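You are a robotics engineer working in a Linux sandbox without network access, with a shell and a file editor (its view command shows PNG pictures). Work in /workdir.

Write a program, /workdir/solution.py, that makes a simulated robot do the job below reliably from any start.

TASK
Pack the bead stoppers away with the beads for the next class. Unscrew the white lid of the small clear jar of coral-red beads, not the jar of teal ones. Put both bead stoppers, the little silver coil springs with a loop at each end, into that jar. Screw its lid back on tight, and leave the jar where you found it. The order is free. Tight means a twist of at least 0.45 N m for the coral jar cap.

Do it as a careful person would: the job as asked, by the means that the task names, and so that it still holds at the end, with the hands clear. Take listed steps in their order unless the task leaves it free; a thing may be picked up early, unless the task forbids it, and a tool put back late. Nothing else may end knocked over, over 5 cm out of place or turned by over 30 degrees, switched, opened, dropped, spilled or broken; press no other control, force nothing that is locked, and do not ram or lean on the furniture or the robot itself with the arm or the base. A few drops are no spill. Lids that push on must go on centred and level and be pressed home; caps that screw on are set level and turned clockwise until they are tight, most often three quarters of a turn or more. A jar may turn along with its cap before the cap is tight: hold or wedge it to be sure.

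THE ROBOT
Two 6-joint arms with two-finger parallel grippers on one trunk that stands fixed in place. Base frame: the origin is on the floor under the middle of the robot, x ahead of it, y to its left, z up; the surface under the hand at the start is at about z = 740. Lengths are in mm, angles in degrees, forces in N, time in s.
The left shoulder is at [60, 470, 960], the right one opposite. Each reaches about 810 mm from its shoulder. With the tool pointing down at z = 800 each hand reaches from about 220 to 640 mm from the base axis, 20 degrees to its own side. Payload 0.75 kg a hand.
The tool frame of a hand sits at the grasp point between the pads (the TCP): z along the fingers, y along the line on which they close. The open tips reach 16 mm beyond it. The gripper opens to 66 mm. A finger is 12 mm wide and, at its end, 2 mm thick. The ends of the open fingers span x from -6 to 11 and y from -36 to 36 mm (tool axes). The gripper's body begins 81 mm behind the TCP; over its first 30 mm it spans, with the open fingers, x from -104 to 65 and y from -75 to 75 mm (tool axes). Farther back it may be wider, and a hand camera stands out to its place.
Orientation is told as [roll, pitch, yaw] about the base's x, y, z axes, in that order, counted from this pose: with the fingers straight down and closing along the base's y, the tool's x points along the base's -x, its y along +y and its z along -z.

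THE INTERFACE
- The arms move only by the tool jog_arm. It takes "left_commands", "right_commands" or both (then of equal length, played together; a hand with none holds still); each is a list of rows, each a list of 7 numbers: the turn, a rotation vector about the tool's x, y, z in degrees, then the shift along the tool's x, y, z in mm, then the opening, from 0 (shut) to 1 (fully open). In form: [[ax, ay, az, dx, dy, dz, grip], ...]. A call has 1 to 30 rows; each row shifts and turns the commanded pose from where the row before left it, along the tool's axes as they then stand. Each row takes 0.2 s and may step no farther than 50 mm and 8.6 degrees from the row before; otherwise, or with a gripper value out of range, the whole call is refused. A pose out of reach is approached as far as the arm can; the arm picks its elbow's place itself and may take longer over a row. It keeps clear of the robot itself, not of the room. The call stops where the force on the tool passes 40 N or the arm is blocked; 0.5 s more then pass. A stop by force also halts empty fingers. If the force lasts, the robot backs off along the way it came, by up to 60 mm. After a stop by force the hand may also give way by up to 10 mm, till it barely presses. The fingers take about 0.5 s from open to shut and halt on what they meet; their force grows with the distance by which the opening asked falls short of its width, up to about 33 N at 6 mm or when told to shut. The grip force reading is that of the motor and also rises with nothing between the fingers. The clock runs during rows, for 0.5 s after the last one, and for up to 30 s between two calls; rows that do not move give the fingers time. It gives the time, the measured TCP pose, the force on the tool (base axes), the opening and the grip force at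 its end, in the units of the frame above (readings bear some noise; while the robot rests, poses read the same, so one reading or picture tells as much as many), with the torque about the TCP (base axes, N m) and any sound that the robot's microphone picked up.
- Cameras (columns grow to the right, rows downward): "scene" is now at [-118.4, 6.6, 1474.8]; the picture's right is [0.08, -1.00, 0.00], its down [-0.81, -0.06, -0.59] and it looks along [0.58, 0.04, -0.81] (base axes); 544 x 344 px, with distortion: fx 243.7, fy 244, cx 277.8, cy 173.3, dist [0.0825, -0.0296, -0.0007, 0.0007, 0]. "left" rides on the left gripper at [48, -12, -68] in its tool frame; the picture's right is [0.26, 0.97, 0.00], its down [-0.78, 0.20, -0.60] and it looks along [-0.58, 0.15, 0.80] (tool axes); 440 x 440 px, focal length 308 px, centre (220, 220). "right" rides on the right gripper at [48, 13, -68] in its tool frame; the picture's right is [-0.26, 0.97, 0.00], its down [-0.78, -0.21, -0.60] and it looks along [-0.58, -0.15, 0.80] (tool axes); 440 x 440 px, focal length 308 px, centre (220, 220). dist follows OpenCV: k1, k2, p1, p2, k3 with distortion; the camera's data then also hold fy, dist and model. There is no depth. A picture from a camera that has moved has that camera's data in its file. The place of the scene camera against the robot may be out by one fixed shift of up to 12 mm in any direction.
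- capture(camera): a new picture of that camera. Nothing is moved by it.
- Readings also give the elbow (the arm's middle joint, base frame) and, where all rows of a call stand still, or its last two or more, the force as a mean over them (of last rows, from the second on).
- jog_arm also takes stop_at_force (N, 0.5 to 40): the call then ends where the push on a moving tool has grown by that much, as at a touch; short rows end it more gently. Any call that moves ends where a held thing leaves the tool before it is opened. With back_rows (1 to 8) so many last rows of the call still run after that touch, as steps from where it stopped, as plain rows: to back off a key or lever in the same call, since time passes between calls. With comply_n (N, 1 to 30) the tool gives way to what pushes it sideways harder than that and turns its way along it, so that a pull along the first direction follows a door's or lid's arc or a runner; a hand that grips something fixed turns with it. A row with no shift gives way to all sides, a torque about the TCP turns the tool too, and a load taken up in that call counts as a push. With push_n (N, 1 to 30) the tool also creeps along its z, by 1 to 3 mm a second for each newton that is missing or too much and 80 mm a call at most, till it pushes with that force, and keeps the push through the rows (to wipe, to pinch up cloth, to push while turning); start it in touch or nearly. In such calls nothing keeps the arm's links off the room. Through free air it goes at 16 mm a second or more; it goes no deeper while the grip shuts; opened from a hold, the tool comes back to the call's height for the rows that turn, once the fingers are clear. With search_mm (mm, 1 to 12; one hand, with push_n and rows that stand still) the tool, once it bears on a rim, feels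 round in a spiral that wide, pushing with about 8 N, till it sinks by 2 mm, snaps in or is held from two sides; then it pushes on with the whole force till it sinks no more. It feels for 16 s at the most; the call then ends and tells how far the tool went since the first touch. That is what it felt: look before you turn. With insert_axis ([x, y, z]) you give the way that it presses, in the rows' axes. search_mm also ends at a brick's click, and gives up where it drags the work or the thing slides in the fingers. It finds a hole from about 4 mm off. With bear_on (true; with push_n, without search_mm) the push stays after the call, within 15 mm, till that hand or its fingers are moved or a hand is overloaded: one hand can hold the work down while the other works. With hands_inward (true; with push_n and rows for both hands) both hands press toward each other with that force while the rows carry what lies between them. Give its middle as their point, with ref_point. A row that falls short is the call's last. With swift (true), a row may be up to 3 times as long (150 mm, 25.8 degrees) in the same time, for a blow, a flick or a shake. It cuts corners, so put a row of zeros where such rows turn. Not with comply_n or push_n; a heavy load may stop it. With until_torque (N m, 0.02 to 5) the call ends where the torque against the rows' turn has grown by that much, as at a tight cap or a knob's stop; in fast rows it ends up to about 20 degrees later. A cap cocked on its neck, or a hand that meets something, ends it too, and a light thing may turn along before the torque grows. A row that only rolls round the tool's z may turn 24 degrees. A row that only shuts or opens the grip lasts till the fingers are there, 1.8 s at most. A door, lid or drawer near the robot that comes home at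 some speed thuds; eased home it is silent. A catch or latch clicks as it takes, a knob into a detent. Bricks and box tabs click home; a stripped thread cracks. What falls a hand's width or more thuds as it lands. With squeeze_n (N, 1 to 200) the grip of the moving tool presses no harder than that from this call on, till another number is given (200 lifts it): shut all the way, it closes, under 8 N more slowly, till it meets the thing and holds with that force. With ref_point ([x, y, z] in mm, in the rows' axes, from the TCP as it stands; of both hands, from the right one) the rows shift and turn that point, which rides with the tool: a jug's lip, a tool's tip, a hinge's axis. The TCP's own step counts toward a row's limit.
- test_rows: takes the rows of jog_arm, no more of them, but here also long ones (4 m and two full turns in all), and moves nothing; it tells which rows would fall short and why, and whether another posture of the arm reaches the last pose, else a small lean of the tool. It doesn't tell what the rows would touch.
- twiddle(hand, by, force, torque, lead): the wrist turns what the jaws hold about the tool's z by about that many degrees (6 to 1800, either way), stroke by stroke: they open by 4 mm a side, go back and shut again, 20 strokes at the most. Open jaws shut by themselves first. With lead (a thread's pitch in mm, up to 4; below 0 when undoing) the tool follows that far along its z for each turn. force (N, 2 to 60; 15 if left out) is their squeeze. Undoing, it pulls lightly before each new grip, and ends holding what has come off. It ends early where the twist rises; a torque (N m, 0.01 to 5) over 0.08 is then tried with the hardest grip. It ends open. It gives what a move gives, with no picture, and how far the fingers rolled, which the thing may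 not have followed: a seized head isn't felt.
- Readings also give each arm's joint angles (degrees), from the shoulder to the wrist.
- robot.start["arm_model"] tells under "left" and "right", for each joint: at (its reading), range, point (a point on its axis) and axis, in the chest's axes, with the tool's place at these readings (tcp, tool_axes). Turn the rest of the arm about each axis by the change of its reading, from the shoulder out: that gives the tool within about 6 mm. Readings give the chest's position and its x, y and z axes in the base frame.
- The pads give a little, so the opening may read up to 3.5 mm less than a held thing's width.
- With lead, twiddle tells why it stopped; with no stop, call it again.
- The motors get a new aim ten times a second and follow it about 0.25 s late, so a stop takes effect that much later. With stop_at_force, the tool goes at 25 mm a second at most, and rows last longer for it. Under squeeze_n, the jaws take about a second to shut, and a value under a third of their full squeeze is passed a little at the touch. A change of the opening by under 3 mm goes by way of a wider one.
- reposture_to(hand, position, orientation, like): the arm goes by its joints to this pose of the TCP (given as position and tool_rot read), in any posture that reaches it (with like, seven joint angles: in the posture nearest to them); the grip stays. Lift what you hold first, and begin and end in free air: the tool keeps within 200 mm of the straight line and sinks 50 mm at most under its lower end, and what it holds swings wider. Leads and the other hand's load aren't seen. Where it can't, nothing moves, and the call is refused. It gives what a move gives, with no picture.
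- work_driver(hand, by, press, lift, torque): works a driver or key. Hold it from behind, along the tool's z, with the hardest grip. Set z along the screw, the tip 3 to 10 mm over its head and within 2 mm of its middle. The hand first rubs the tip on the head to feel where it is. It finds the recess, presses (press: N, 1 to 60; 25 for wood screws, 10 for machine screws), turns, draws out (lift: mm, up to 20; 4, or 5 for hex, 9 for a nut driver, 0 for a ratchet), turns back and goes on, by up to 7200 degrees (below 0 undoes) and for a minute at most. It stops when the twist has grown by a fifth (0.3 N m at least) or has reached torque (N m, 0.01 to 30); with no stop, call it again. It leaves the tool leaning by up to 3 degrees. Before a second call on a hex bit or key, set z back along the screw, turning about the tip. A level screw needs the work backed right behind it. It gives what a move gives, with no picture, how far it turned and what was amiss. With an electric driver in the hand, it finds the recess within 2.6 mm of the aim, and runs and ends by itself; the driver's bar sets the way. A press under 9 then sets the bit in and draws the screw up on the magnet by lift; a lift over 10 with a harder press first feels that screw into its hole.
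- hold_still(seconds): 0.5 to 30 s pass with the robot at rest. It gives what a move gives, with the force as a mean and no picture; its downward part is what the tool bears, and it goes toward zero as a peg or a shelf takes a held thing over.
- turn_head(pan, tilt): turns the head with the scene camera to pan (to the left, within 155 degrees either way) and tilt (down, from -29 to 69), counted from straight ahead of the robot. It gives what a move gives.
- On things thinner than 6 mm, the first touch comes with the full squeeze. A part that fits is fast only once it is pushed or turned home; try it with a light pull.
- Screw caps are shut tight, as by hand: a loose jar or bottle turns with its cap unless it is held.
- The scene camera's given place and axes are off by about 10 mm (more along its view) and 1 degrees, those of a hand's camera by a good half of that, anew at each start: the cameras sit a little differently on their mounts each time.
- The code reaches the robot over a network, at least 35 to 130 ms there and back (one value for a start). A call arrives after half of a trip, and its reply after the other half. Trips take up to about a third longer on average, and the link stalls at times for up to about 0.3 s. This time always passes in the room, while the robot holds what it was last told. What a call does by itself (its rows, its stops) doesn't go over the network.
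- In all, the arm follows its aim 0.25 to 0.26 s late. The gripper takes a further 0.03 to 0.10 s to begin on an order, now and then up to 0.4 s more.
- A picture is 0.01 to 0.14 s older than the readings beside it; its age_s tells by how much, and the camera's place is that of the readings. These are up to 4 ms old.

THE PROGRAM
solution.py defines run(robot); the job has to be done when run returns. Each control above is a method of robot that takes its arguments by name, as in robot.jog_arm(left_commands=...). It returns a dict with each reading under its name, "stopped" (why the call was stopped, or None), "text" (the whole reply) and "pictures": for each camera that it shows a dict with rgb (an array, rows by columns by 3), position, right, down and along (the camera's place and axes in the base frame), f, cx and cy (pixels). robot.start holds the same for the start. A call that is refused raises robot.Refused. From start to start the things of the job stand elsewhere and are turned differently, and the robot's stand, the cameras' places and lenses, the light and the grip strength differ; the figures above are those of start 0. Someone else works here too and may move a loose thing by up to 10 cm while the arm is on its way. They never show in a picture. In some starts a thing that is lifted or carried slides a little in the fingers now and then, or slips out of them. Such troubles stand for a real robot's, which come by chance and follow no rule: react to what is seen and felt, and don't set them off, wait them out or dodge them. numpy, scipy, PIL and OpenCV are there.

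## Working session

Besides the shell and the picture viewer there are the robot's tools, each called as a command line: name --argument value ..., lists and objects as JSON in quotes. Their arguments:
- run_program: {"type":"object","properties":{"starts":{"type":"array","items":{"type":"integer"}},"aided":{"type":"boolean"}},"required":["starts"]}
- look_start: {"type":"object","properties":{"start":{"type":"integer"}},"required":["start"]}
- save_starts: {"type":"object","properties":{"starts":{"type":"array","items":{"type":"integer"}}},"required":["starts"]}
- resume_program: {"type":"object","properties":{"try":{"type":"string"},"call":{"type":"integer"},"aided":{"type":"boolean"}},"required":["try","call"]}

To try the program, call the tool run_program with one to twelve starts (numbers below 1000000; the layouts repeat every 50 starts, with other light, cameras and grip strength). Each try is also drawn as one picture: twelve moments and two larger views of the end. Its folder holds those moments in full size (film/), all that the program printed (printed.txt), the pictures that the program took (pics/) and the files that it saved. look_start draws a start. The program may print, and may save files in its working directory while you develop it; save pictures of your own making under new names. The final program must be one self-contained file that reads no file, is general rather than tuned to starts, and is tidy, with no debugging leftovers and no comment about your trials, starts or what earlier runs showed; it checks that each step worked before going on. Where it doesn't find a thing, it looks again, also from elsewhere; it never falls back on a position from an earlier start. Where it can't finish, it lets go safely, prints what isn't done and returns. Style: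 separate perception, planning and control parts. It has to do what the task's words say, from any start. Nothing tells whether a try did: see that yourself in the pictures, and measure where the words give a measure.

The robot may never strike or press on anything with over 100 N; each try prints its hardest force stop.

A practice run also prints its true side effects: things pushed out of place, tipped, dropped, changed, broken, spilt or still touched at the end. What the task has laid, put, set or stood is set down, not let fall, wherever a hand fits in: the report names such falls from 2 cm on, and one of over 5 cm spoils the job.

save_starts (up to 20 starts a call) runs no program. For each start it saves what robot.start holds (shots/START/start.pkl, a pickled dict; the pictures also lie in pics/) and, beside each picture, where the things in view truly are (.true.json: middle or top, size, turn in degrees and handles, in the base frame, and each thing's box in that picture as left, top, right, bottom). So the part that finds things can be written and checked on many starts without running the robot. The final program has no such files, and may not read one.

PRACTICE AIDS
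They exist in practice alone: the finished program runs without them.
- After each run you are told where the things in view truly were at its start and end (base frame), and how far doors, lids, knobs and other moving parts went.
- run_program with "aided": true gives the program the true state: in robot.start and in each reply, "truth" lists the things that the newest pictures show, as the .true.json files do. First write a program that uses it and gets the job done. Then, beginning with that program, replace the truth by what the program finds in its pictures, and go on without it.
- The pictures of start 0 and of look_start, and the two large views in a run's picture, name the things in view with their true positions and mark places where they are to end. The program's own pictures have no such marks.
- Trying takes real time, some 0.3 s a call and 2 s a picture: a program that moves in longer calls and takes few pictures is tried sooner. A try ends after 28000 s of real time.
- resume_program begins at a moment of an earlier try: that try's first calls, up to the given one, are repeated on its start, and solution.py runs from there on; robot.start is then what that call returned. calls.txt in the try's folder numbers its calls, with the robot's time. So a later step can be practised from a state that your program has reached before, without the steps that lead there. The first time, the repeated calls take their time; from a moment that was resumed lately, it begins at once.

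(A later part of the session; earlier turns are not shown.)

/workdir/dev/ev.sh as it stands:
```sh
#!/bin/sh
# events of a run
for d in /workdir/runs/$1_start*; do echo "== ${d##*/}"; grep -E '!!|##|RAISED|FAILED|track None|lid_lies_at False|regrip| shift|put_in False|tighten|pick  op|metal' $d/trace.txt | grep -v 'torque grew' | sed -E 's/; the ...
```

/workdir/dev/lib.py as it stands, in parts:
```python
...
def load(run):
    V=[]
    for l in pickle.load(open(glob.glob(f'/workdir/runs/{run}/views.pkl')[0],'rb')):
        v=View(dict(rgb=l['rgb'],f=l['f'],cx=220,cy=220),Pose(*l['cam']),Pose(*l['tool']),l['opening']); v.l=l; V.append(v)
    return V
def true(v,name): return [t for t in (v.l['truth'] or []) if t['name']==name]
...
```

run_program --starts '[83,84,85,86,87,88,89,100,101,102,103,104]' --aided true

```text
start 83: the program ran to its end; ended at 117 s after 64 calls; force stops 5, the hardest at 40 N; side effects: jar coral tipped; jar coral was pushed out of place; picture: runs/031_start83/film.png
truly, at the start (base frame, mm): coral bead jar middle [450.0, -200.0, 836.0], turned -90.0 degrees; spring bead stopper middle [356.0, 129.0, 745.0], turned -10.0 degrees; spring bead stopper middle [524.0, 48.0, 745.0], turned 39.0 degrees; coral jar cap middle [450.0, -200.0, 869.0], turned -90.0 degrees; acrylic block middle [450.0, -200.0, 770.0], turned -90.0 degrees; silver band ring middle [600.0, 0.0, 742.0], turned -90.0 degrees
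truly, at the end (base frame, mm): coral bead jar middle [431.0, -124.0, 779.0], turned 105.0 degrees; coral jar cap middle [431.0, -124.0, 746.0], turned 105.0 degrees; tool drawer middle [504.0, 42.0, 637.0], slid to 0.0 (shut 0.0, open 340.0); acrylic block middle [450.0, -200.0, 770.0], turned -90.0 degrees; silver signet ring middle [600.0, -40.0, 744.0], turned -90.0 degrees; repair dish middle [640.0, 110.0, 752.0], turned -90.0 degrees; bead dish middle [615.0, 260.0, 757.0], turned -90.0 degrees; silver bangle middle [670.0, -20.0, 743.0], turned -90.0 degrees; round resin pendant middle [630.0, -160.0, 742.0], turned -90.0 degrees; bead scale tare button middle [599.0, -615.0, 759.0], slid to -0.0 (shut 0.0, open 2.0)
truly, parts that move: tool drawer slides from 0 (shut) to 340 (open) mm: 0 at the start, 0 to 0 on the way, 0 at the end; cleaner start key slides from 0 (shut) to 2 (open) mm: -0 at the start, -0 to -0 on the way, -0 at the end; packing drawer slides from 0 (shut) to 340 (open) mm: 0 at the start, 0 to 0 on the way, 0 at the end; lamp timer key slides from 0 (shut) to 2 (open) mm: -0 at the start, -0 to -0 on the way, -0 at the end; bead scale tare button slides from 0 (shut) to 2 (open) mm: -0 at the start, -0 to -0 on the way, -0 at the end
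Stopped: the left camera doesn't find the lid.
Not done: the lid is untouched; 2 of 2 stoppers were not seen to go into the jar.

start 84: the program ran to its end; ended at 278 s after 165 calls; force stops 0; side effects: none; picture: runs/031_start84/film.png
truly, at the start (base frame, mm): coral bead jar middle [350.0, -150.0, 836.0], turned -90.0 degrees; spring bead stopper middle [353.0, 66.0, 745.0], turned 167.0 degrees; spring bead stopper middle [434.0, 151.0, 745.0], turned 15.0 degrees; coral jar cap middle [350.0, -150.0, 869.0], turned -90.0 degrees; acrylic block middle [350.0, -150.0, 770.0], turned -90.0 degrees; oval resin pendant middle [530.0, -170.0, 742.0], turned -90.0 degrees; silver band ring middle [500.0, 50.0, 742.0], turned -90.0 degrees; round resin pendant middle [530.0, -110.0, 742.0], turned -90.0 degrees; silver signet ring middle [500.0, 10.0, 744.0], turned -90.0 degrees; repair dish middle [540.0, 160.0, 752.0], turned -90.0 degrees; silver bangle middle [570.0, 30.0, 743.0], turned -90.0 degrees
truly, at the end (base frame, mm): coral bead jar middle [352.0, -149.0, 836.0], turned -90.0 degrees; spring bead stopper middle [353.0, -158.0, 845.0], turned 98.0 degrees; spring bead stopper middle [349.0, -138.0, 835.0], turned 95.0 degrees; coral jar cap middle [352.0, -149.0, 870.0], turned -23.0 degrees; acrylic block middle [350.0, -150.0, 770.0], turned -90.0 degrees; round resin pendant middle [530.0, -110.0, 742.0], turned -90.0 degrees; oval resin pendant middle [530.0, -170.0, 742.0], turned -90.0 degrees; silver bangle middle [570.0, 30.0, 743.0], turned -90.0 degrees; repair dish middle [540.0, 160.0, 752.0], turned -90.0 degrees; hand mirror middle [585.0, -315.0, 746.0], turned 0.0 degrees; cleaner start key middle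 [664.0, 94.0, 783.0], slid to -0.0 (shut 0.0, open 2.0); bead dish middle [515.0, 310.0, 757.0], turned -90.0 degrees
truly, parts that move: bead scale tare button slides from 0 (shut) to 2 (open) mm: -0 at the start, -0 to -0 on the way, -0 at the end; turntable key slides from 0 (shut) to 2 (open) mm: -0 at the start, -0 to -0 on the way, -0 at the end; lamp timer key slides from 0 (shut) to 2 (open) mm: -0 at the start, -0 to -0 on the way, -0 at the end; lamp tray slides from 0 (shut) to 100 (open) mm: 0 at the start, 0 to 0 on the way, 0 at the end; cleaner start key slides from 0 (shut) to 2 (open) mm: -0 at the start, -0 to -0 on the way, -0 at the end
Both stoppers are in the jar and its lid is tight.

start 85: the program ran to its end; ended at 383 s after 240 calls; force stops 0; side effects: none; picture: runs/031_start85/film.png
truly, at the start (base frame, mm): coral bead jar middle [400.0, -200.0, 836.0], turned -90.0 degrees; spring bead stopper middle [364.0, 71.0, 745.0], turned 128.0 degrees; spring bead stopper middle [457.0, -26.0, 745.0], turned 41.0 degrees; coral jar cap middle [400.0, -200.0, 869.0], turned -90.0 degrees; acrylic block middle [400.0, -200.0, 770.0], turned -90.0 degrees; silver band ring middle [550.0, 0.0, 742.0], turned -90.0 degrees; silver signet ring middle [550.0, -40.0, 744.0], turned -90.0 degrees; repair dish middle [590.0, 110.0, 752.0], turned -90.0 degrees
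truly, at the end (base frame, mm): coral bead jar middle [399.0, -201.0, 836.0], turned -90.0 degrees; spring bead stopper middle [403.0, -206.0, 840.0], turned 93.0 degrees; spring bead stopper middle [391.0, -199.0, 836.0], turned 79.0 degrees; coral jar cap middle [399.0, -201.0, 869.0], turned -22.0 degrees; acrylic block middle [400.0, -200.0, 770.0], turned -90.0 degrees; silver signet ring middle [550.0, -40.0, 744.0], turned -90.0 degrees; silver band ring middle [550.0, 0.0, 742.0], turned -90.0 degrees; oval resin pendant middle [580.0, -220.0, 742.0], turned -90.0 degrees; round resin pendant middle [580.0, -160.0, 742.0], turned -90.0 degrees; tool drawer middle [454.0, 42.0, 637.0], slid to 0.0 (shut 0.0, open 340.0); silver bangle middle [620.0, -20.0, 743.0], turned -90.0 degrees; repair dish middle [590.0, 110.0, 752.0], turned -90.0 degrees; hand mirror middle [635.0, -365.0, 746.0], turned 0.0 degrees; cleaner start key middle [714.0, 44.0, 783.0], slid to -0.0 (shut 0.0, open 2.0); lamp timer key middle [810.0, -210.0, 826.0], slid to -0.0 (shut 0.0, open 2.0); packing drawer middle [454.0, -487.0, 637.0], slid to 0.0 (shut 0.0, open 340.0)
truly, parts that move: tool drawer slides from 0 (shut) to 340 (open) mm: 0 at the start, 0 to 0 on the way, 0 at the end; cleaner start key slides from 0 (shut) to 2 (open) mm: -0 at the start, -0 to -0 on the way, -0 at the end; packing drawer slides from 0 (shut) to 340 (open) mm: 0 at the start, 0 to 0 on the way, 0 at the end; lamp timer key slides from 0 (shut) to 2 (open) mm: -0 at the start, -0 to -0 on the way, -0 at the end; lamp tray slides from 0 (shut) to 100 (open) mm: 0 at the start, 0 to 0 on the way, 0 at the end; turntable plate turns from 0 (shut) to 360 (open) degrees: -0 at the start, -0 to -0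 on the way, -0 at the end; turntable key slides from 0 (shut) to 2 (open) mm: -0 at the start, -0 to -0 on the way, -0 at the end; bead scale tare button slides from 0 (shut) to 2 (open) mm: -0 at the start, -0 to -0 on the way, -0 at the end
Both stoppers are in the jar and its lid is tight.

start 86: the program ran to its end; ended at 343 s after 218 calls; force stops 0; side effects: none; picture: runs/031_start86/film.png
truly, at the start (base frame, mm): coral bead jar middle [450.0, -200.0, 836.0], turned -90.0 degrees; spring bead stopper middle [430.0, 132.0, 745.0], turned 74.0 degrees; spring bead stopper middle [525.0, 48.0, 745.0], turned 164.0 degrees; coral jar cap middle [450.0, -200.0, 869.0], turned -90.0 degrees; acrylic block middle [450.0, -200.0, 770.0], turned -90.0 degrees; oval resin pendant middle [630.0, -220.0, 742.0], turned -90.0 degrees; round resin pendant middle [630.0, -160.0, 742.0], turned -90.0 degrees; silver signet ring middle [600.0, -40.0, 744.0], turned -90.0 degrees
truly, at the end (base frame, mm): coral bead jar middle [450.0, -199.0, 836.0], turned -86.0 degrees; spring bead stopper middle [452.0, -202.0, 835.0], turned 124.0 degrees; spring bead stopper middle [463.0, -194.0, 837.0], turned 121.0 degrees; coral jar cap middle [450.0, -199.0, 869.0], turned -24.0 degrees; acrylic block middle [450.0, -200.0, 770.0], turned -90.0 degrees; oval resin pendant middle [630.0, -220.0, 742.0], turned -90.0 degrees; silver signet ring middle [600.0, -40.0, 744.0], turned -90.0 degrees; round resin pendant middle [630.0, -160.0, 742.0], turned -90.0 degrees; silver band ring middle [600.0, 0.0, 742.0], turned -90.0 degrees; tool drawer middle [504.0, 42.0, 637.0], slid to 0.0 (shut 0.0, open 340.0); silver bangle middle [670.0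, -20.0, 743.0], turned -90.0 degrees; repair dish middle [640.0, 110.0, 752.0], turned -90.0 degrees; hand mirror middle [685.0, -365.0, 746.0], turned 0.0 degrees; cleaner start key middle [764.0, 44.0, 783.0], slid to -0.0 (shut 0.0, open 2.0); lamp timer key middle [860.0, -210.0, 826.0], slid to -0.0 (shut 0.0, open 2.0); packing drawer middle [504.0, -487.0, 637.0], slid to 0.0 (shut 0.0, open 340.0)
truly, parts that move: packing drawer slides from 0 (shut) to 340 (open) mm: 0 at the start, 0 to 0 on the way, 0 at the end; 10 dollar key slides from 0 (shut) to 2 (open) mm: -0 at the start, -0 to -0 on the way, -0 at the end; 25 dollar key slides from 0 (shut) to 2 (open) mm: -0 at the start, -0 to -0 on the way, -0 at the end; tool drawer slides from 0 (shut) to 340 (open) mm: 0 at the start, 0 to 0 on the way, 0 at the end; lamp timer key slides from 0 (shut) to 2 (open) mm: -0 at the start, -0 to -0 on the way, -0 at the end; lamp tray slides from 0 (shut) to 100 (open) mm: 0 at the start, 0 to 0 on the way, 0 at the end; cleaner start key slides from 0 (shut) to 2 (open) mm: -0 at the start, -0 to -0 on the way, -0 at the end; turntable key slides from 0 (shut) to 2 (open) mm: -0 at the start, -0 to -0 on the way, -0 at the end
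Both stoppers are in the jar and its lid is tight.

start 87: the program ran to its end; ended at 99 s after 52 calls; force stops 0; side effects: none; picture: runs/031_start87/film.png
truly, at the start (base frame, mm): coral bead jar middle [450.0, -150.0, 836.0], turned -90.0 degrees; spring bead stopper middle [451.0, 30.0, 745.0], turned -173.0 degrees; spring bead stopper middle [537.0, 106.0, 745.0], turned 83.0 degrees; coral jar cap middle [450.0, -150.0, 869.0], turned -90.0 degrees; acrylic block middle [450.0, -150.0, 770.0], turned -90.0 degrees; oval resin pendant middle [630.0, -170.0, 742.0], turned -90.0 degrees; round resin pendant middle [630.0, -110.0, 742.0], turned -90.0 degrees; silver signet ring middle [600.0, 10.0, 744.0], turned -90.0 degrees
truly, at the end (base frame, mm): coral bead jar middle [450.0, -150.0, 836.0], turned -90.0 degrees; coral jar cap middle [450.0, -150.0, 869.0], turned -90.0 degrees; acrylic block middle [450.0, -150.0, 770.0], turned -90.0 degrees; round resin pendant middle [630.0, -110.0, 742.0], turned -90.0 degrees; oval resin pendant middle [630.0, -170.0, 742.0], turned -90.0 degrees; tool drawer middle [504.0, 92.0, 637.0], slid to 0.0 (shut 0.0, open 340.0); bead scale tare button middle [599.0, -565.0, 759.0], slid to -0.0 (shut 0.0, open 2.0); repair dish middle [640.0, 160.0, 752.0], turned -90.0 degrees; bead scale middle [685.0, -510.0, 749.0], turned -90.0 degrees; hand mirror middle [685.0, -315.0, 746.0], turned 0.0 degrees; packing drawer middle [504.0, -437.0, 637.0], slid to 0.0 (shut 0.0, open 340.0); 10 dollar key middle [618.0, -654.0, 761.0], slid to -0.0 (shut 0.0, open 2.0); coin middle [575.0, -655.0, 741.0], turned -90.0 degrees; 25 dollar key middle [618.0, -676.0, 761.0], slid to -0.0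 (shut 0.0, open 2.0)
truly, parts that move: packing drawer slides from 0 (shut) to 340 (open) mm: 0 at the start, 0 to 0 on the way, 0 at the end; tool drawer slides from 0 (shut) to 340 (open) mm: 0 at the start, 0 to 0 on the way, 0 at the end; bead scale tare button slides from 0 (shut) to 2 (open) mm: -0 at the start, -0 to -0 on the way, -0 at the end; 10 dollar key slides from 0 (shut) to 2 (open) mm: -0 at the start, -0 to -0 on the way, -0 at the end; 25 dollar key slides from 0 (shut) to 2 (open) mm: -0 at the start, -0 to -0 on the way, -0 at the end
Stopped: the left camera doesn't find the lid.
Not done: the lid is untouched; 2 of 2 stoppers were not seen to go into the jar.

start 88: the program ran to its end; ended at 380 s after 232 calls; force stops 0; side effects: none; picture: runs/031_start88/film.png
truly, at the start (base frame, mm): coral bead jar middle [450.0, -200.0, 836.0], turned -90.0 degrees; spring bead stopper middle [431.0, 85.0, 745.0], turned 102.0 degrees; spring bead stopper middle [484.0, 43.0, 745.0], turned -132.0 degrees; coral jar cap middle [450.0, -200.0, 869.0], turned -90.0 degrees; acrylic block middle [450.0, -200.0, 770.0], turned -90.0 degrees; oval resin pendant middle [630.0, -220.0, 742.0], turned -90.0 degrees; round resin pendant middle [630.0, -160.0, 742.0], turned -90.0 degrees; silver band ring middle [600.0, 0.0, 742.0], turned -90.0 degrees; silver signet ring middle [600.0, -40.0, 744.0], turned -90.0 degrees; hand mirror middle [685.0, -365.0, 746.0], turned 0.0 degrees
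truly, at the end (base frame, mm): coral bead jar middle [452.0, -199.0, 836.0], turned -85.0 degrees; spring bead stopper middle [462.0, -190.0, 837.0], turned 147.0 degrees; spring bead stopper middle [453.0, -205.0, 839.0], turned -48.0 degrees; coral jar cap middle [452.0, -199.0, 869.0], turned -20.0 degrees; acrylic block middle [450.0, -200.0, 770.0], turned -90.0 degrees; silver signet ring middle [600.0, -40.0, 744.0], turned -90.0 degrees; oval resin pendant middle [630.0, -220.0, 742.0], turned -90.0 degrees; round resin pendant middle [630.0, -160.0, 742.0], turned -90.0 degrees; silver band ring middle [600.0, 0.0, 742.0], turned -90.0 degrees; tool drawer middle [504.0, 42.0, 637.0], slid to 0.0 (shut 0.0, open 340.0); silver bangle middle [670.0, -20.0, 743.0], turned -90.0 degrees; repair dish middle [640.0, 110.0, 752.0], turned -90.0 degrees; hand mirror middle [685.0, -365.0, 746.0], turned 0.0 degrees; cleaner start key middle [764.0, 44.0, 783.0], slid to -0.0 (shut 0.0, open 2.0); lamp timer key middle [860.0, -210.0, 826.0], slid to -0.0 (shut 0.0, open 2.0); packing drawer middle [504.0, -487.0, 637.0], slid to 0.0 (shut 0.0, open 340.0)
truly, parts that move: packing drawer slides from 0 (shut) to 340 (open) mm: 0 at the start, 0 to 0 on the way, 0 at the end; tool drawer slides from 0 (shut) to 340 (open) mm: 0 at the start, 0 to 0 on the way, 0 at the end; cleaner start key slides from 0 (shut) to 2 (open) mm: -0 at the start, -0 to -0 on the way, -0 at the end; lamp timer key slides from 0 (shut) to 2 (open) mm: -0 at the start, -0 to -0 on the way, -0 at the end; lamp tray slides from 0 (shut) to 100 (open) mm: 0 at the start, 0 to 0 on the way, 0 at the end; bead scale tare button slides from 0 (shut) to 2 (open) mm: -0 at the start, -0 to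 -0 on the way, -0 at the end; turntable key slides from 0 (shut) to 2 (open) mm: -0 at the start, -0 to -0 on the way, -0 at the end; turntable plate turns from 0 (shut) to 360 (open) degrees: -0 at the start, -0 to -0 on the way, -0 at the end
Both stoppers are in the jar and its lid is tight.

start 89: the program ran to its end; ended at 314 s after 195 calls; force stops 0; side effects: none; picture: runs/031_start89/film.png
truly, at the start (base frame, mm): coral bead jar middle [350.0, -200.0, 836.0], turned -90.0 degrees; spring bead stopper middle [357.0, 103.0, 745.0], turned 91.0 degrees; spring bead stopper middle [410.0, 42.0, 745.0], turned 97.0 degrees; coral jar cap middle [350.0, -200.0, 869.0], turned -90.0 degrees; acrylic block middle [350.0, -200.0, 770.0], turned -90.0 degrees; silver band ring middle [500.0, 0.0, 742.0], turned -90.0 degrees; silver signet ring middle [500.0, -40.0, 744.0], turned -90.0 degrees; repair dish middle [540.0, 110.0, 752.0], turned -90.0 degrees; oval resin pendant middle [530.0, -220.0, 742.0], turned -90.0 degrees; round resin pendant middle [530.0, -160.0, 742.0], turned -90.0 degrees; bead dish middle [515.0, 260.0, 757.0], turned -90.0 degrees; silver bangle middle [570.0, -20.0, 743.0], turned -90.0 degrees
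truly, at the end (base frame, mm): coral bead jar middle [352.0, -199.0, 836.0], turned -90.0 degrees; spring bead stopper middle [355.0, -203.0, 839.0], turned 136.0 degrees; spring bead stopper middle [341.0, -197.0, 835.0], turned 63.0 degrees; coral jar cap middle [352.0, -199.0, 869.0], turned -21.0 degrees; acrylic block middle [350.0, -200.0, 770.0], turned -90.0 degrees; oval resin pendant middle [530.0, -220.0, 742.0], turned -90.0 degrees; round resin pendant middle [530.0, -160.0, 742.0], turned -90.0 degrees; silver bangle middle [570.0, -20.0, 743.0], turned -90.0 degrees; repair dish middle [540.0, 110.0, 752.0], turned -90.0 degrees; hand mirror middle [585.0, -365.0, 746.0], turned 0.0 degrees; bead dish middle [515.0, 260.0, 757.0], turned -90.0 degrees
truly, parts that move: cleaner start key slides from 0 (shut) to 2 (open) mm: -0 at the start, -0 to -0 on the way, -0 at the end; bead scale tare button slides from 0 (shut) to 2 (open) mm: -0 at the start, -0 to -0 on the way, -0 at the end; lamp timer key slides from 0 (shut) to 2 (open) mm: -0 at the start, -0 to -0 on the way, -0 at the end; lamp tray slides from 0 (shut) to 100 (open) mm: 0 at the start, 0 to 0 on the way, 0 at the end; 10 dollar key slides from 0 (shut) to 2 (open) mm: -0 at the start, -0 to -0 on the way, -0 at the end; 25 dollar key slides from 0 (shut) to 2 (open) mm: -0 at the start, -0 to -0 on the way, -0 at the end; 50 dollar key slides from 0 (shut) to 2 (open) mm: -0 at the start, -0 to -0 on the way, -0 at the end; turntable key slides from 0 (shut) to 2 (open) mm: -0 at the start, -0 to -0 on the way, -0 at the end
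Both stoppers are in the jar and its lid is tight.

start 100: the program ran to its end; ended at 269 s after 166 calls; force stops 0; side effects: none; picture: runs/031_start100/film.png
truly, at the start (base frame, mm): coral bead jar middle [350.0, -150.0, 836.0], turned -90.0 degrees; spring bead stopper middle [418.0, 144.0, 745.0], turned 5.0 degrees; spring bead stopper middle [439.0, 37.0, 745.0], turned -92.0 degrees; coral jar cap middle [350.0, -150.0, 869.0], turned -90.0 degrees; acrylic block middle [350.0, -150.0, 770.0], turned -90.0 degrees; silver band ring middle [500.0, 50.0, 742.0], turned -90.0 degrees; oval resin pendant middle [530.0, -170.0, 742.0], turned -90.0 degrees; silver signet ring middle [500.0, 10.0, 744.0], turned -90.0 degrees; round resin pendant middle [530.0, -110.0, 742.0], turned -90.0 degrees; repair dish middle [540.0, 160.0, 752.0], turned -90.0 degrees; silver bangle middle [570.0, 30.0, 743.0], turned -90.0 degrees; bead dish middle [515.0, 310.0, 757.0], turned -90.0 degrees
truly, at the end (base frame, mm): coral bead jar middle [352.0, -149.0, 836.0], turned -90.0 degrees; spring bead stopper middle [351.0, -153.0, 834.0], turned -61.0 degrees; spring bead stopper middle [349.0, -142.0, 841.0], turned -86.0 degrees; coral jar cap middle [352.0, -149.0, 869.0], turned -23.0 degrees; acrylic block middle [350.0, -150.0, 770.0], turned -90.0 degrees; oval resin pendant middle [530.0, -170.0, 742.0], turned -90.0 degrees; round resin pendant middle [530.0, -110.0, 742.0], turned -90.0 degrees; silver bangle middle [570.0, 30.0, 743.0], turned -90.0 degrees; repair dish middle [540.0, 160.0, 752.0], turned -90.0 degrees; hand mirror middle [585.0, -315.0, 746.0], turned 0.0 degrees; bead dish middle [515.0, 310.0,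 757.0], turned -90.0 degrees
truly, parts that move: bead scale tare button slides from 0 (shut) to 2 (open) mm: -0 at the start, -0 to -0 on the way, -0 at the end; turntable key slides from 0 (shut) to 2 (open) mm: -0 at the start, -0 to -0 on the way, -0 at the end; lamp timer key slides from 0 (shut) to 2 (open) mm: -0 at the start, -0 to -0 on the way, -0 at the end; lamp tray slides from 0 (shut) to 100 (open) mm: 0 at the start, 0 to 0 on the way, 0 at the end; cleaner start key slides from 0 (shut) to 2 (open) mm: -0 at the start, -0 to -0 on the way, -0 at the end; turntable plate turns from 0 (shut) to 360 (open) degrees: -0 at the start, -0 to -0 on the way, -0 at the end; cleaner lid turns from 0 (shut) to 100 (open) degrees: -0 at the start, -0 to -0 on the way, -0 at the end
Both stoppers are in the jar and its lid is tight.

start 101: the program ran to its end; ended at 288 s after 173 calls; force stops 0; side effects: none; picture: runs/031_start101/film.png
truly, at the start (base frame, mm): coral bead jar middle [350.0, -200.0, 836.0], turned -90.0 degrees; spring bead stopper middle [369.0, 124.0, 745.0], turned 14.0 degrees; spring bead stopper middle [443.0, 79.0, 745.0], turned 34.0 degrees; coral jar cap middle [350.0, -200.0, 869.0], turned -90.0 degrees; acrylic block middle [350.0, -200.0, 770.0], turned -90.0 degrees; oval resin pendant middle [530.0, -220.0, 742.0], turned -90.0 degrees; round resin pendant middle [530.0, -160.0, 742.0], turned -90.0 degrees; silver signet ring middle [500.0, -40.0, 744.0], turned -90.0 degrees; silver band ring middle [500.0, 0.0, 742.0], turned -90.0 degrees; repair dish middle [540.0, 110.0, 752.0], turned -90.0 degrees; silver bangle middle [570.0, -20.0, 743.0], turned -90.0 degrees; bead dish middle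 [515.0, 260.0, 757.0], turned -90.0 degrees; hand mirror middle [585.0, -365.0, 746.0], turned 0.0 degrees
truly, at the end (base frame, mm): coral bead jar middle [347.0, -201.0, 836.0], turned -91.0 degrees; spring bead stopper middle [342.0, -204.0, 843.0], turned -70.0 degrees; spring bead stopper middle [345.0, -206.0, 833.0], turned -67.0 degrees; coral jar cap middle [347.0, -201.0, 869.0], turned -6.0 degrees; acrylic block middle [350.0, -200.0, 770.0], turned -90.0 degrees; oval resin pendant middle [530.0, -220.0, 742.0], turned -90.0 degrees; round resin pendant middle [530.0, -160.0, 742.0], turned -90.0 degrees; silver bangle middle [570.0, -20.0, 743.0], turned -90.0 degrees; repair dish middle [540.0, 110.0, 752.0], turned -90.0 degrees; hand mirror middle [585.0, -365.0, 746.0], turned 0.0 degrees; bead dish middle [515.0, 260.0, 757.0], turned -90.0 degrees
truly, parts that move: turntable key slides from 0 (shut) to 2 (open) mm: -0 at the start, -0 to -0 on the way, -0 at the end; lamp timer key slides from 0 (shut) to 2 (open) mm: -0 at the start, -0 to -0 on the way, -0 at the end; cleaner start key slides from 0 (shut) to 2 (open) mm: -0 at the start, -0 to -0 on the way, -0 at the end; bead scale tare button slides from 0 (shut) to 2 (open) mm: -0 at the start, -0 to -0 on the way, -0 at the end; lamp tray slides from 0 (shut) to 100 (open) mm: 0 at the start, 0 to 0 on the way, 0 at the end
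Both stoppers are in the jar and its lid is tight.

start 102: the program ran to its end; ended at 288 s after 170 calls; force stops 0; side effects: none; picture: runs/031_start102/film.png
truly, at the start (base frame, mm): coral bead jar middle [400.0, -100.0, 836.0], turned -90.0 degrees; spring bead stopper middle [402.0, 183.0, 745.0], turned -84.0 degrees; spring bead stopper middle [462.0, 121.0, 745.0], turned 61.0 degrees; coral jar cap middle [400.0, -100.0, 869.0], turned -90.0 degrees; acrylic block middle [400.0, -100.0, 770.0], turned -90.0 degrees; silver band ring middle [550.0, 100.0, 742.0], turned -90.0 degrees; silver signet ring middle [550.0, 60.0, 744.0], turned -90.0 degrees; repair dish middle [590.0, 210.0, 752.0], turned -90.0 degrees; bead dish middle [565.0, 360.0, 757.0], turned -90.0 degrees; silver bangle middle [620.0, 80.0, 743.0], turned -90.0 degrees; tool drawer middle [454.0, 142.0, 637.0], slid to 0.0 (shut 0.0, open 340.0)
truly, at the end (base frame, mm): coral bead jar middle [401.0, -100.0, 836.0], turned -88.0 degrees; spring bead stopper middle [388.0, -108.0, 833.0], turned -68.0 degrees; spring bead stopper middle [404.0, -102.0, 835.0], turned 124.0 degrees; coral jar cap middle [401.0, -100.0, 869.0], turned -25.0 degrees; acrylic block middle [400.0, -100.0, 770.0], turned -90.0 degrees; oval resin pendant middle [580.0, -120.0, 742.0], turned -90.0 degrees; round resin pendant middle [580.0, -60.0, 742.0], turned -90.0 degrees; tool drawer middle [454.0, 142.0, 637.0], slid to 0.0 (shut 0.0, open 340.0); silver bangle middle [620.0, 80.0, 743.0], turned -90.0 degrees; repair dish middle [590.0, 210.0, 752.0], turned -90.0 degrees; hand mirror middle [635.0, -265.0, 746.0], turned 0.0 degrees; packing drawer middle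 [454.0, -387.0, 637.0], slid to 0.0 (shut 0.0, open 340.0); bead dish middle [565.0, 360.0, 757.0], turned -90.0 degrees
truly, parts that move: tool drawer slides from 0 (shut) to 340 (open) mm: 0 at the start, 0 to 0 on the way, 0 at the end; bead scale tare button slides from 0 (shut) to 2 (open) mm: -0 at the start, -0 to -0 on the way, -0 at the end; 10 dollar key slides from 0 (shut) to 2 (open) mm: -0 at the start, -0 to -0 on the way, -0 at the end; 25 dollar key slides from 0 (shut) to 2 (open) mm: -0 at the start, -0 to -0 on the way, -0 at the end; packing drawer slides from 0 (shut) to 340 (open) mm: 0 at the start, 0 to 0 on the way, 0 at the end; lamp timer key slides from 0 (shut) to 2 (open) mm: -0 at the start, -0 to -0 on the way, -0 at the end; lamp tray slides from 0 (shut) to 100 (open) mm: 0 at the start, 0 to 0 on the way, 0 at the end; cleaner start key slides from 0 (shut) to 2 (open) mm: -0 at the start, -0 to -0 on the way, -0 at the end
Both stoppers are in the jar and its lid is tight.

start 103: the program ran to its end; ended at 303 s after 178 calls; force stops 0; side effects: none; picture: runs/031_start103/film.png
truly, at the start (base frame, mm): coral bead jar middle [350.0, -150.0, 836.0], turned -90.0 degrees; spring bead stopper middle [283.0, 146.0, 745.0], turned -80.0 degrees; spring bead stopper middle [382.0, 174.0, 745.0], turned -154.0 degrees; coral jar cap middle [350.0, -150.0, 869.0], turned -90.0 degrees; acrylic block middle [350.0, -150.0, 770.0], turned -90.0 degrees; silver band ring middle [500.0, 50.0, 742.0], turned -90.0 degrees; silver signet ring middle [500.0, 10.0, 744.0], turned -90.0 degrees; repair dish middle [540.0, 160.0, 752.0], turned -90.0 degrees; silver bangle middle [570.0, 30.0, 743.0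], turned -90.0 degrees
truly, at the end (base frame, mm): coral bead jar middle [347.0, -152.0, 836.0], turned -90.0 degrees; spring bead stopper middle [345.0, -157.0, 835.0], turned -64.0 degrees; spring bead stopper middle [354.0, -150.0, 836.0], turned 120.0 degrees; coral jar cap middle [347.0, -152.0, 869.0], turned -20.0 degrees; acrylic block middle [350.0, -150.0, 770.0], turned -90.0 degrees; oval resin pendant middle [530.0, -170.0, 742.0], turned -90.0 degrees; round resin pendant middle [530.0, -110.0, 742.0], turned -90.0 degrees; silver bangle middle [570.0, 30.0, 743.0], turned -90.0 degrees; repair dish middle [540.0, 160.0, 752.0], turned -90.0 degrees; hand mirror middle [585.0, -315.0, 746.0], turned 0.0 degrees; bead dish middle [515.0, 310.0, 757.0], turned -90.0 degrees
truly, parts that move: bead scale tare button slides from 0 (shut) to 2 (open) mm: -0 at the start, -0 to -0 on the way, -0 at the end; cleaner start key slides from 0 (shut) to 2 (open) mm: -0 at the start, -0 to -0 on the way, -0 at the end; cleaner lid turns from 0 (shut) to 100 (open) degrees: -0 at the start, -0 to -0 on the way, -0 at the end; lamp timer key slides from 0 (shut) to 2 (open) mm: -0 at the start, -0 to -0 on the way, -0 at the end; lamp tray slides from 0 (shut) to 100 (open) mm: 0 at the start, 0 to 0 on the way, 0 at the end; turntable plate turns from 0 (shut) to 360 (open) degrees: -0 at the start, -0 to -0 on the way, -0 at the end; turntable key slides from 0 (shut) to 2 (open) mm: -0 at the start, -0 to -0 on the way, -0 at the end
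Both stoppers are in the jar and its lid is tight.

start 104: the program ran to its end; ended at 286 s after 177 calls; force stops 0; side effects: none; picture: runs/031_start104/film.png
truly, at the start (base frame, mm): coral bead jar middle [450.0, -150.0, 836.0], turned -90.0 degrees; spring bead stopper middle [474.0, 100.0, 745.0], turned -90.0 degrees; spring bead stopper middle [527.0, 52.0, 745.0], turned -24.0 degrees; coral jar cap middle [450.0, -150.0, 869.0], turned -90.0 degrees; acrylic block middle [450.0, -150.0, 770.0], turned -90.0 degrees; silver band ring middle [600.0, 50.0, 742.0], turned -90.0 degrees
truly, at the end (base frame, mm): coral bead jar middle [450.0, -150.0, 836.0], turned -82.0 degrees; spring bead stopper middle [448.0, -162.0, 840.0], turned 0.0 degrees; spring bead stopper middle [452.0, -141.0, 832.0], turned 46.0 degrees; coral jar cap middle [450.0, -150.0, 869.0], turned -25.0 degrees; acrylic block middle [450.0, -150.0, 770.0], turned -90.0 degrees; oval resin pendant middle [630.0, -170.0, 742.0], turned -90.0 degrees; round resin pendant middle [630.0, -110.0, 742.0], turned -90.0 degrees; tool drawer middle [504.0, 92.0, 637.0], slid to 0.0 (shut 0.0, open 340.0); silver bangle middle [670.0, 30.0, 743.0], turned -90.0 degrees; repair dish middle [640.0, 160.0, 752.0], turned -90.0 degrees; hand mirror middle [685.0, -315.0, 746.0], turned 0.0 degrees; packing drawer middle [504.0, -437.0, 637.0], slid to 0.0 (shut 0.0, open 340.0); bead dish middle [615.0, 310.0, 757.0], turned -90.0 degrees
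truly, parts that move: tool drawer slides from 0 (shut) to 340 (open) mm: 0 at the start, 0 to 0 on the way, 0 at the end; packing drawer slides from 0 (shut) to 340 (open) mm: 0 at the start, 0 to 0 on the way, 0 at the end; lamp timer key slides from 0 (shut) to 2 (open) mm: -0 at the start, -0 to -0 on the way, -0 at the end; lamp tray slides from 0 (shut) to 100 (open) mm: 0 at the start, 0 to 0 on the way, 0 at the end; cleaner start key slides from 0 (shut) to 2 (open) mm: -0 at the start, -0 to -0 on the way, -0 at the end; turntable plate turns from 0 (shut) to 360 (open) degrees: -0 at the start, -0 to -0 on the way, -0 at the end; bead scale tare button slides from 0 (shut) to 2 (open) mm: -0 at the start, -0 to -0 on the way, -0 at the end; turntable key slides from 0 (shut) to 2 (open) mm: -0 at the start, -0 to -0 on the way, -0 at the end
Both stoppers are in the jar and its lid is tight.
```

```bash
cd /workdir; cat runs/031_start83/trace.txt | cut -c1-230; echo; cat runs/031_start87/trace.txt | cut -c1-230
```

```text
    reposture left 0.0 -> 0.8 moved [-0.   0.1  0.1  0.   0.2 -0. ]
    reposture right 0.8 -> 1.8 moved [-0.   0.1 -0.   0.1  0.  -0. ]
2 note st[355.8  97.2 744.7] h345 s0.17 st[524.8   8.2 744.7] h30 s0.14 op 65.9/66.1 v0  
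18 find lid[ 475.2 -326.6  944.8] ax[ 0. -0.] s0.87 op 65.9/66.1 v2  
   l settle<4 n6 miss[-7.8 17.5 70.5] q[67.9 16.3] FAILED
33 go_beside RAISED the jar isn't in front of the left hand v3 ead jar[450, -200, 836]y-90t0 jar cap[450, -200, 869]y-90t0 stopper[356, 129, 745]y-10t0
   !! left 34.9 stopped in row 4 (left hand): the force on the tool passed its limit at 40 N (the readings F[-12.1, 26.3, 3.8] T[0.32, -0.04, 0.03] q[62.6 67.4 27.  -6.1 25.5  0.2]
   !! reposture left 34.9 -> 35.9 moved [-0.   0.9 -1.3  0.4 -0.2 -1.6]
43 find lid[ 442.7 -148.1  811.1] ax[0. 0.] s0.81 op 65.9/66.1 v5  
   l settle<4 n6 miss[ 2.3 -2.2  6.8] q[56.2 91.2] 
   l settle<8 n3 miss[-3.4  0.9 -4.4] q[51.2 97. ] 
72 see_lid RAISED the left camera doesn't find the lid v9 ead jar[431, -124, 779]y105t180 jar cap[431, -124, 746]y105t180 stopper[356, 129, 745]y-10t0
86 find lid[ 417.1 -123.4  791.1] ax[-0.  0.] s0.79 op 65.9/66.1 v10  
   !! left 96.0 stopped in row 3 (left hand): the force on the tool passed its limit at 40 N (the readings F[4.9, -9.3, -6.6] T[0.21, 0.31, 0.03] q[ 60.5  54.8 105.6   1.  -72.5   3. ]
   !! left 97.0 stopped in row 3 (left hand): the force on the tool passed its limit at 40 N (the readings F[4.6, -10.4, -5.0] T[0.35, 0.39, 0.0] q[ 61.   55.8 102.9   1.  -71.8   3.9]
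   l settle<4 n2 miss[-22.9   3.2  42.2] q[ 55.8 102.9] FAILED
   !! left 99.7 stopped in row 4 (left hand): the force on the tool passed its limit at 40 N (the readings F[2.1, -3.8, -2.6] T[0.25, 0.28, 0.04] q[ 61.   55.2 102.8   0.7 -68.9   3.5]
   !! left 101.1 stopped in row 4 (left hand): the force on the tool passed its limit at 40 N (the readings F[1.9, -4.2, -1.6] T[0.12, 0.14, 0.07] q[ 61.   55.3 102.7   0.7 -68.7   3.8]
   l settle<8 n3 miss[-18.7 -13.3   7.9] q[ 55.3 102.7] FAILED
107 see_lid RAISED the left camera doesn't find the lid v14 ead jar[431, -124, 779]y105t180 jar cap[431, -124, 746]y105t180
116 wind_down  op 65.9/66.1 v14  

    reposture left 0.0 -> 0.8 moved [ 0.   0.2  0.  -0.   0.   0. ]
    reposture right 0.8 -> 1.7 moved [ 0.   0.2 -0.   0.  -0.1  0. ]
2 note st[453.1  34.6 744.7] h195 s0.13 st[544.1 108.6 744.7] h75 s0.12 op 66.3/66.1 v0  
11 find lid[ 449.6 -150.   866.8] ax[-0. -0.] s0.97 op 66.3/66.1 v1  
   l settle<4 n1 miss[-1.2  2.4 -2.9] q[48.8 94.6] 
   l settle<8 n1 miss[-0.4 -1.6 -3.4] q[50.2 91.9] 
20 see_lid lid[ 447.9 -151.   867.1] ax[ 0.7 -0.4] s0.99 op 66.3/66.1 v3  
20 go_beside lid[ 447.6 -150.8  868. ] ax[ 0. -0.] s0.99 op 66.3/66.1 v3  
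   l settle<3 n0 miss[ 0.6  0.9 -2. ] q[44.4 53.1] 
38 see_lid RAISED the left camera doesn't find the lid v7 ead jar[450, -150, 836]y-90t0 jar cap[450, -150, 869]y-90t0 stopper[451, 30, 745]y-173t0
43 find lid[ 448.9 -150.2  867. ] ax[-0. -0.] s0.98 op 66.3/66.1 v8  
   l settle<4 n2 miss[-0.8 -1.6 -0.5] q[48.9 93.8] 
   l settle<8 n0 miss[-2.6  3.8  1. ] q[48.9 93.8] 
51 see_lid lid[ 447.9 -150.9  867.5] ax[ 0.8 -0.2] s0.98 op 66.3/66.1 v10  
51 go_beside lid[ 447.6 -150.9  868.4] ax[ 0. -0.] s0.98 op 66.3/66.1 v10  
   l settle<3 n1 miss[ 0.8  1.5 -0.7] q[44.2 53.2] 
70 see_lid RAISED the left camera doesn't find the lid v14 ead jar[450, -150, 836]y-90t0 jar cap[450, -150, 869]y-90t0 stopper[451, 30, 745]y-173t0
75 find lid[ 449.2 -150.5  866.2] ax[-0.  0.] s0.97 op 66.3/66.1 v15  
   l settle<4 n1 miss[-0.9  0.7 -2.3] q[49.  94.1] 
   l settle<8 n0 miss[-2.5  6.  -1.2] q[49.  94.1] 
83 see_lid lid[ 448.  -151.   867.1] ax[ 0.8 -0.3] s0.99 op 66.3/66.1 v17  
83 go_beside lid[ 447.6 -150.8  868.3] ax[ 0. -0.] s0.99 op 66.3/66.1 v17  
   l settle<3 n0 miss[-0.8  1.3 -2.5] q[44.2 53.7] 
99 see_lid RAISED the left camera doesn't find the lid v21 ead jar[450, -150, 836]y-90t0 jar cap[450, -150, 869]y-90t0 stopper[451, 30, 745]y-173t0
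99 wind_down  op 66.3/66.1 v21  
```

```bash
cd /workdir; dev/ev.sh 031 200 | awk '/== 031_start83/{s=1;next} /== 031_start87/{s=1;next} /==/{s=0} !s'; cat dev/vw.py dev/lib.py
```

```text
== 031_start100
252 tighten 0.62 v37  
   !! right 256.4 right hand out of reach, approached as far as the arm can F[-1.6, -1.4, -0.1] T[0.11, -0.01, -0.05] q[46.8 22.3 94.8  1.  64.4 94.4]
metal 2 141 262
== 031_start101
   ## right opening 58.8 -> 55.8 at 96.7 pos [454.3, -419.6, 911.8]
273 tighten 0.60 v39  
metal 112 332 464
== 031_start102
274 tighten 0.64 v37  
metal 33 169 347
== 031_start103
288 tighten 0.71 v38  
metal 52 272 407
== 031_start104
   ## left opening 53.1 -> 51.8 at 83.5 pos [443.3, -145.2, 833.8]
270 tighten 0.62 v37  
   !! right 272.6 right hand out of reach, approached as far as the arm can F[-12.3, -9.2, -3.2] T[0.31, -0.31, -0.04] q[38.7 35.2 72.7  0.7 73.9 97.5]
metal 29 185 335
== 031_start84
263 tighten 0.61 v36  
metal 36 140 267
== 031_start85
   l settle<1.5 n4 miss[-0.9  0.7 -4.9] q[63.3 41.2] FAILED
   !! left 207.0 stopped in row 7 (left hand): the held thing left the tool F[-12.8, 15.1, -0.9] T[-0.24, -0.32, -0.01] q[ 49.3  63.3  39.6   4.8  64.5 -87. ]
   ## left opening 14.2 -> 0.0 at 207.0 pos [459.8, -18.3, 780.0]
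211 pick  v28  ead jar[400, -201, 836]y-90t0 jar cap[491, -435, 907]y-159t0 stopper[354, 89, 745]y62t0
   !! reposture left 210.9 -> 211.8 moved [-0.   0.  -2.   0.1  1.1 -0.1]
345 tighten 0.62 v47  
375 shift  v51  
metal 138 316 439
== 031_start86
51 shift  v6  
   ## left opening 52.9 -> 52.3 at 122.7 pos [430.5, -176.6, 832.0]
   ## right opening 57.9 -> 57.2 at 122.7 pos [434.7, -190.8, 882.8]
305 tighten 0.63 v40  
336 shift  v44  
metal 110 311 486
== 031_start88
70 shift  v10  
   ## left opening 53.0 -> 52.4 at 149.3 pos [428.7, -183.1, 838.3]
338 tighten 0.61 v46  
373 shift  v50  
metal 233 332 358
== 031_start89
   ## left opening 52.6 -> 51.9 at 82.7 pos [364.3, -183.7, 826.2]
   track None None v20
122 pick  v20  ead jar[350, -200, 836]y-90t0 jar cap[458, -421, 906]y-160t0 stopper[361, 170, 745]y89t0
   l settle<1.5 n4 miss[-1.1  1.4 -4.8] q[54.9 58. ] FAILED
299 tighten 0.69 v39  
metal 22 210 406
import sys,pickle,numpy as np,cv2
f=sys.argv[1]; cols=int(sys.argv[2]); sc=float(sys.argv[3]); L=pickle.load(open(f,'rb'))
idx=[int(a) for a in sys.argv[4:]] or range(len(L))
ims=[]
for i in idx:
    im=cv2.resize(L[i]['rgb'],None,fx=sc,fy=sc,interpolation=cv2.INTER_AREA if sc<1 else cv2.INTER_CUBIC).copy()
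    cv2.putText(im,f"{i}{L[i]['side'][0]} {L[i]['time']:.0f}s",(2,12),0,0.45,(255,255,0),1); ims.append(im)
while len(ims)%cols: ims.append(0*ims[0])
cv2.imwrite('/workdir/pics/m.png',np.vstack([np.hstack(ims[i:i+cols]) for i in range(0,len(ims),cols)])[...,::-1])
print(len(L))
import sys,pickle,json,time,glob
exec(''.join(open('/workdir/src/'+f).read() for f in ('10_head.py','20_perception.py','25_stoppers.py','30_planning.py')))
np.set_printoptions(suppress=True,linewidth=200,precision=1)
def load(run):
    V=[]
    for l in pickle.load(open(glob.glob(f'/workdir/runs/{run}/views.pkl')[0],'rb')):
        v=View(dict(rgb=l['rgb'],f=l['f'],cx=220,cy=220),Pose(*l['cam']),Pose(*l['tool']),l['opening']); v.l=l; V.append(v)
    return V
def true(v,name): return [t for t in (v.l['truth'] or []) if t['name']==name]
def circle(c,r,n=60):
    a=np.linspace(0,2*np.pi,n,endpoint=False); return c+r*np.c_[np.cos(a),np.sin(a),0*a]
def pic(v,pts=(),sc=2,crop=None):
    im=cv2.resize(v.rgb.astype(np.uint8),None,fx=sc,fy=sc,interpolation=cv2.INTER_CUBIC)
    for P,col in zip(pts,[(0,160,0),(0,0,255),(255,0,255),(0,200,200)]*3):
        for u in np.atleast_2d(v.project(P)): cv2.circle(im,tuple(np.round((u+.5)*sc-.5).astype(int)),1,col,-1)
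    return im if crop is None else im[int(crop[1]*sc):int(crop[3]*sc),int(crop[0]*sc):int(crop[2]*sc)]
def show(ims,cols):
    ims=list(ims)
    while len(ims)%cols: ims.append(0*ims[0])
    cv2.imwrite('/workdir/pics/m.png',np.vstack([np.hstack(ims[i:i+cols]) for i in range(0,len(ims),cols)])[...,::-1])
```

```bash
cd /workdir/dev; python3 vw.py ../runs/031_start83/views.pkl 4 0.8 0 1 2 3 4 5 6 7; cp ../pics/m.png ../pics/m1.png; python3 vw.py ../runs/031_start87/views.pkl 4 0.8 1 2 3 4 5 6 7 14; ls ../runs/031_start83/pics | head
```

```text
15
22
000_left.json
000_left.png
000_right.json
000_right.png
000_scene.json
000_scene.png
003_left.json
003_left.png
004_scene.json
004_scene.png
```

View /workdir/pics/m1.png

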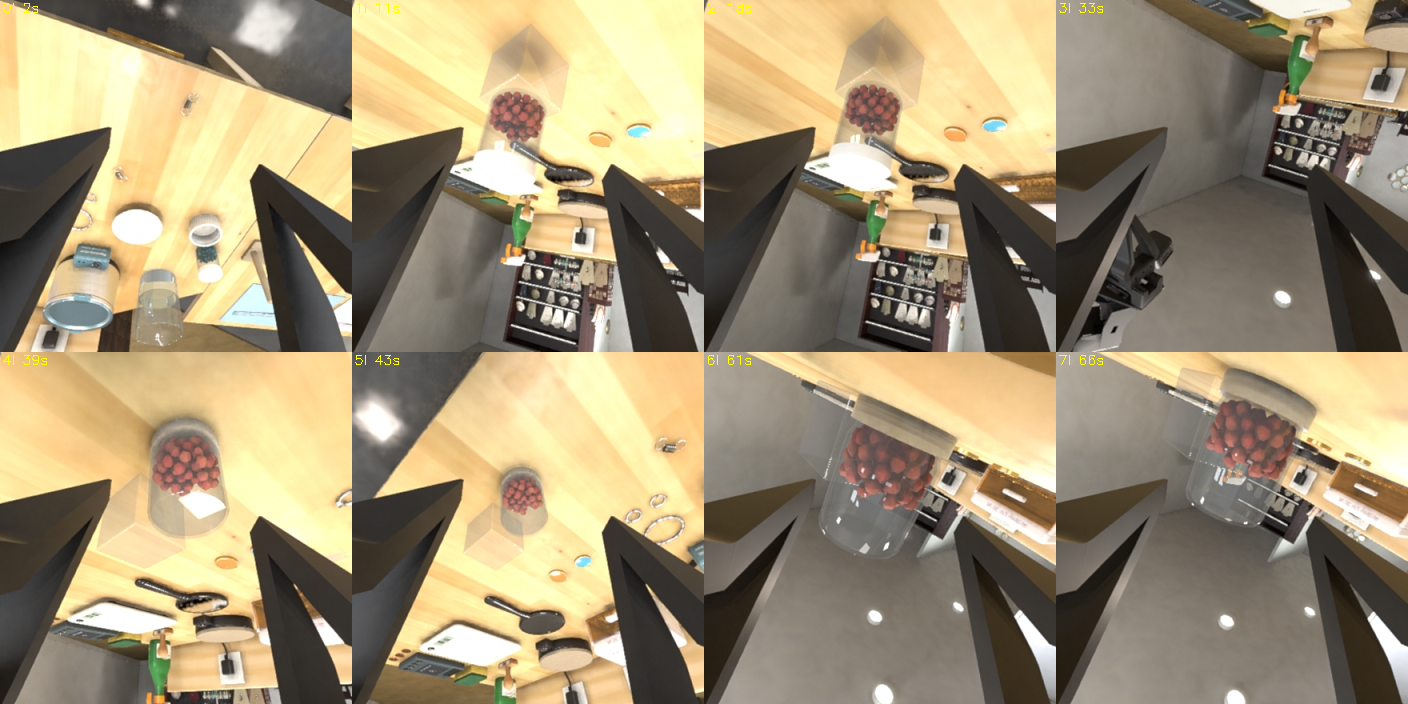

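View /workdir/pics/m.png

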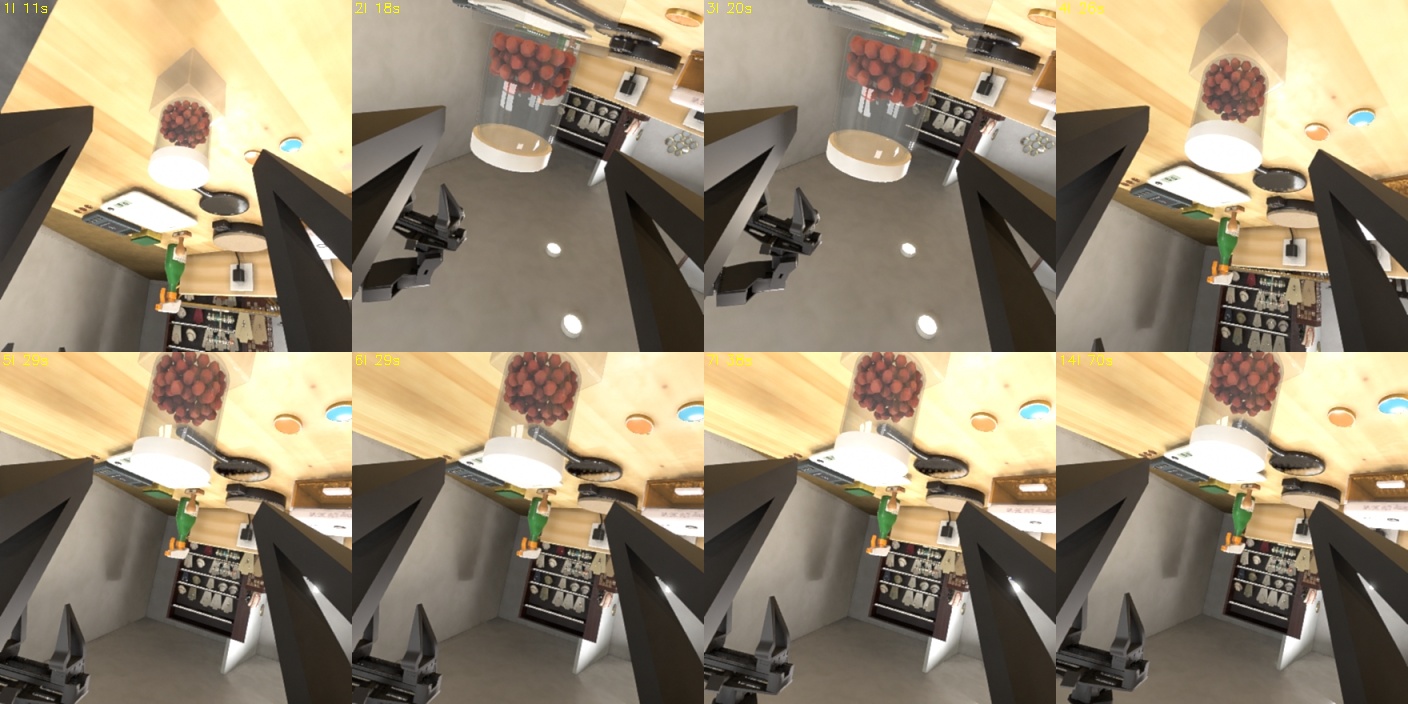

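```bash
cd /workdir/dev; ls; python3 - <<'E'
from lib import *
V=load('031_start87')
print(V[5].l['truth'][:3]); print(true(V[5],'coral jar cap'))
import glob
print(len(glob.glob('/workdir/runs/*/views.pkl')))
E
du -sh /workdir/runs; df -h /workdir | tail -1
```

```text
calls.py
cams.pkl
crops.py
dbg.py
ev.sh
exp1.py
exp2.py
exp3.py
exp4.py
fingerfit.py
fingerfit2.py
fric.pkl
lib.py
lidset.pkl
mk_lidset.py
model30.py
mont.py
pnp.py
probe_lib.py
st_rows.npy
t1.py
t2.py
t3.py
t4.py
t5.py
t6.py
t_a.py
t_b.py
t_bead.py
t_c.py
t_cap.py
t_cap2.py
t_cap3.py
t_carry.py
t_cover.py
t_cover2.py
t_d.py
t_depth.py
t_depth2.py
t_drop.py
t_e.py
t_edge.py
t_edge2.py
t_f.py
t_fric.py
t_fric2.py
t_fric3.py
t_fric4.py
t_id.py
t_land.py
t_liddrop.py
t_lids.py
t_lidset.py
t_peek.py
t_pinch.py
t_plan.py
t_press.py
t_reachmap.py
t_relay.py
t_settle.sh
t_side.py
t_sing.py
t_st.py
t_st2.py
t_st3.py
t_st4.py
t_sweep.py
t_x.py
trace.py
vw.py
[{'name': 'coral bead jar', 'centre': [450.0, -150.0, 836.0], 'size': [56.0, 56.0, 72.0], 'yaw': -90.0, 'tilt': 0, 'foot_top_z': [800.0, 872.0]}, {'name': 'spring bead stopper', 'centre': [451.0, 30.0, 745.0], 'size': [36.0, 16.0, 10.0], 'yaw': -173.0, 'tilt': 0, 'foot_top_z': [740.0, 750.0]}, {'name': 'coral jar cap', 'centre': [450.0, -150.0, 869.0], 'size': [57.0, 57.0, 11.0], 'yaw': -90.0, 'tilt': 0, 'foot_top_z': [864.0, 875.0]}]
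[{'name': 'coral jar cap', 'centre': [450.0, -150.0, 869.0], 'size': [57.0, 57.0, 11.0], 'yaw': -90.0, 'tilt': 0, 'foot_top_z': [864.0, 875.0]}]
122
5.3G	/workdir/runs
/dev/vda        252G  6.9G   75G   9% /
```

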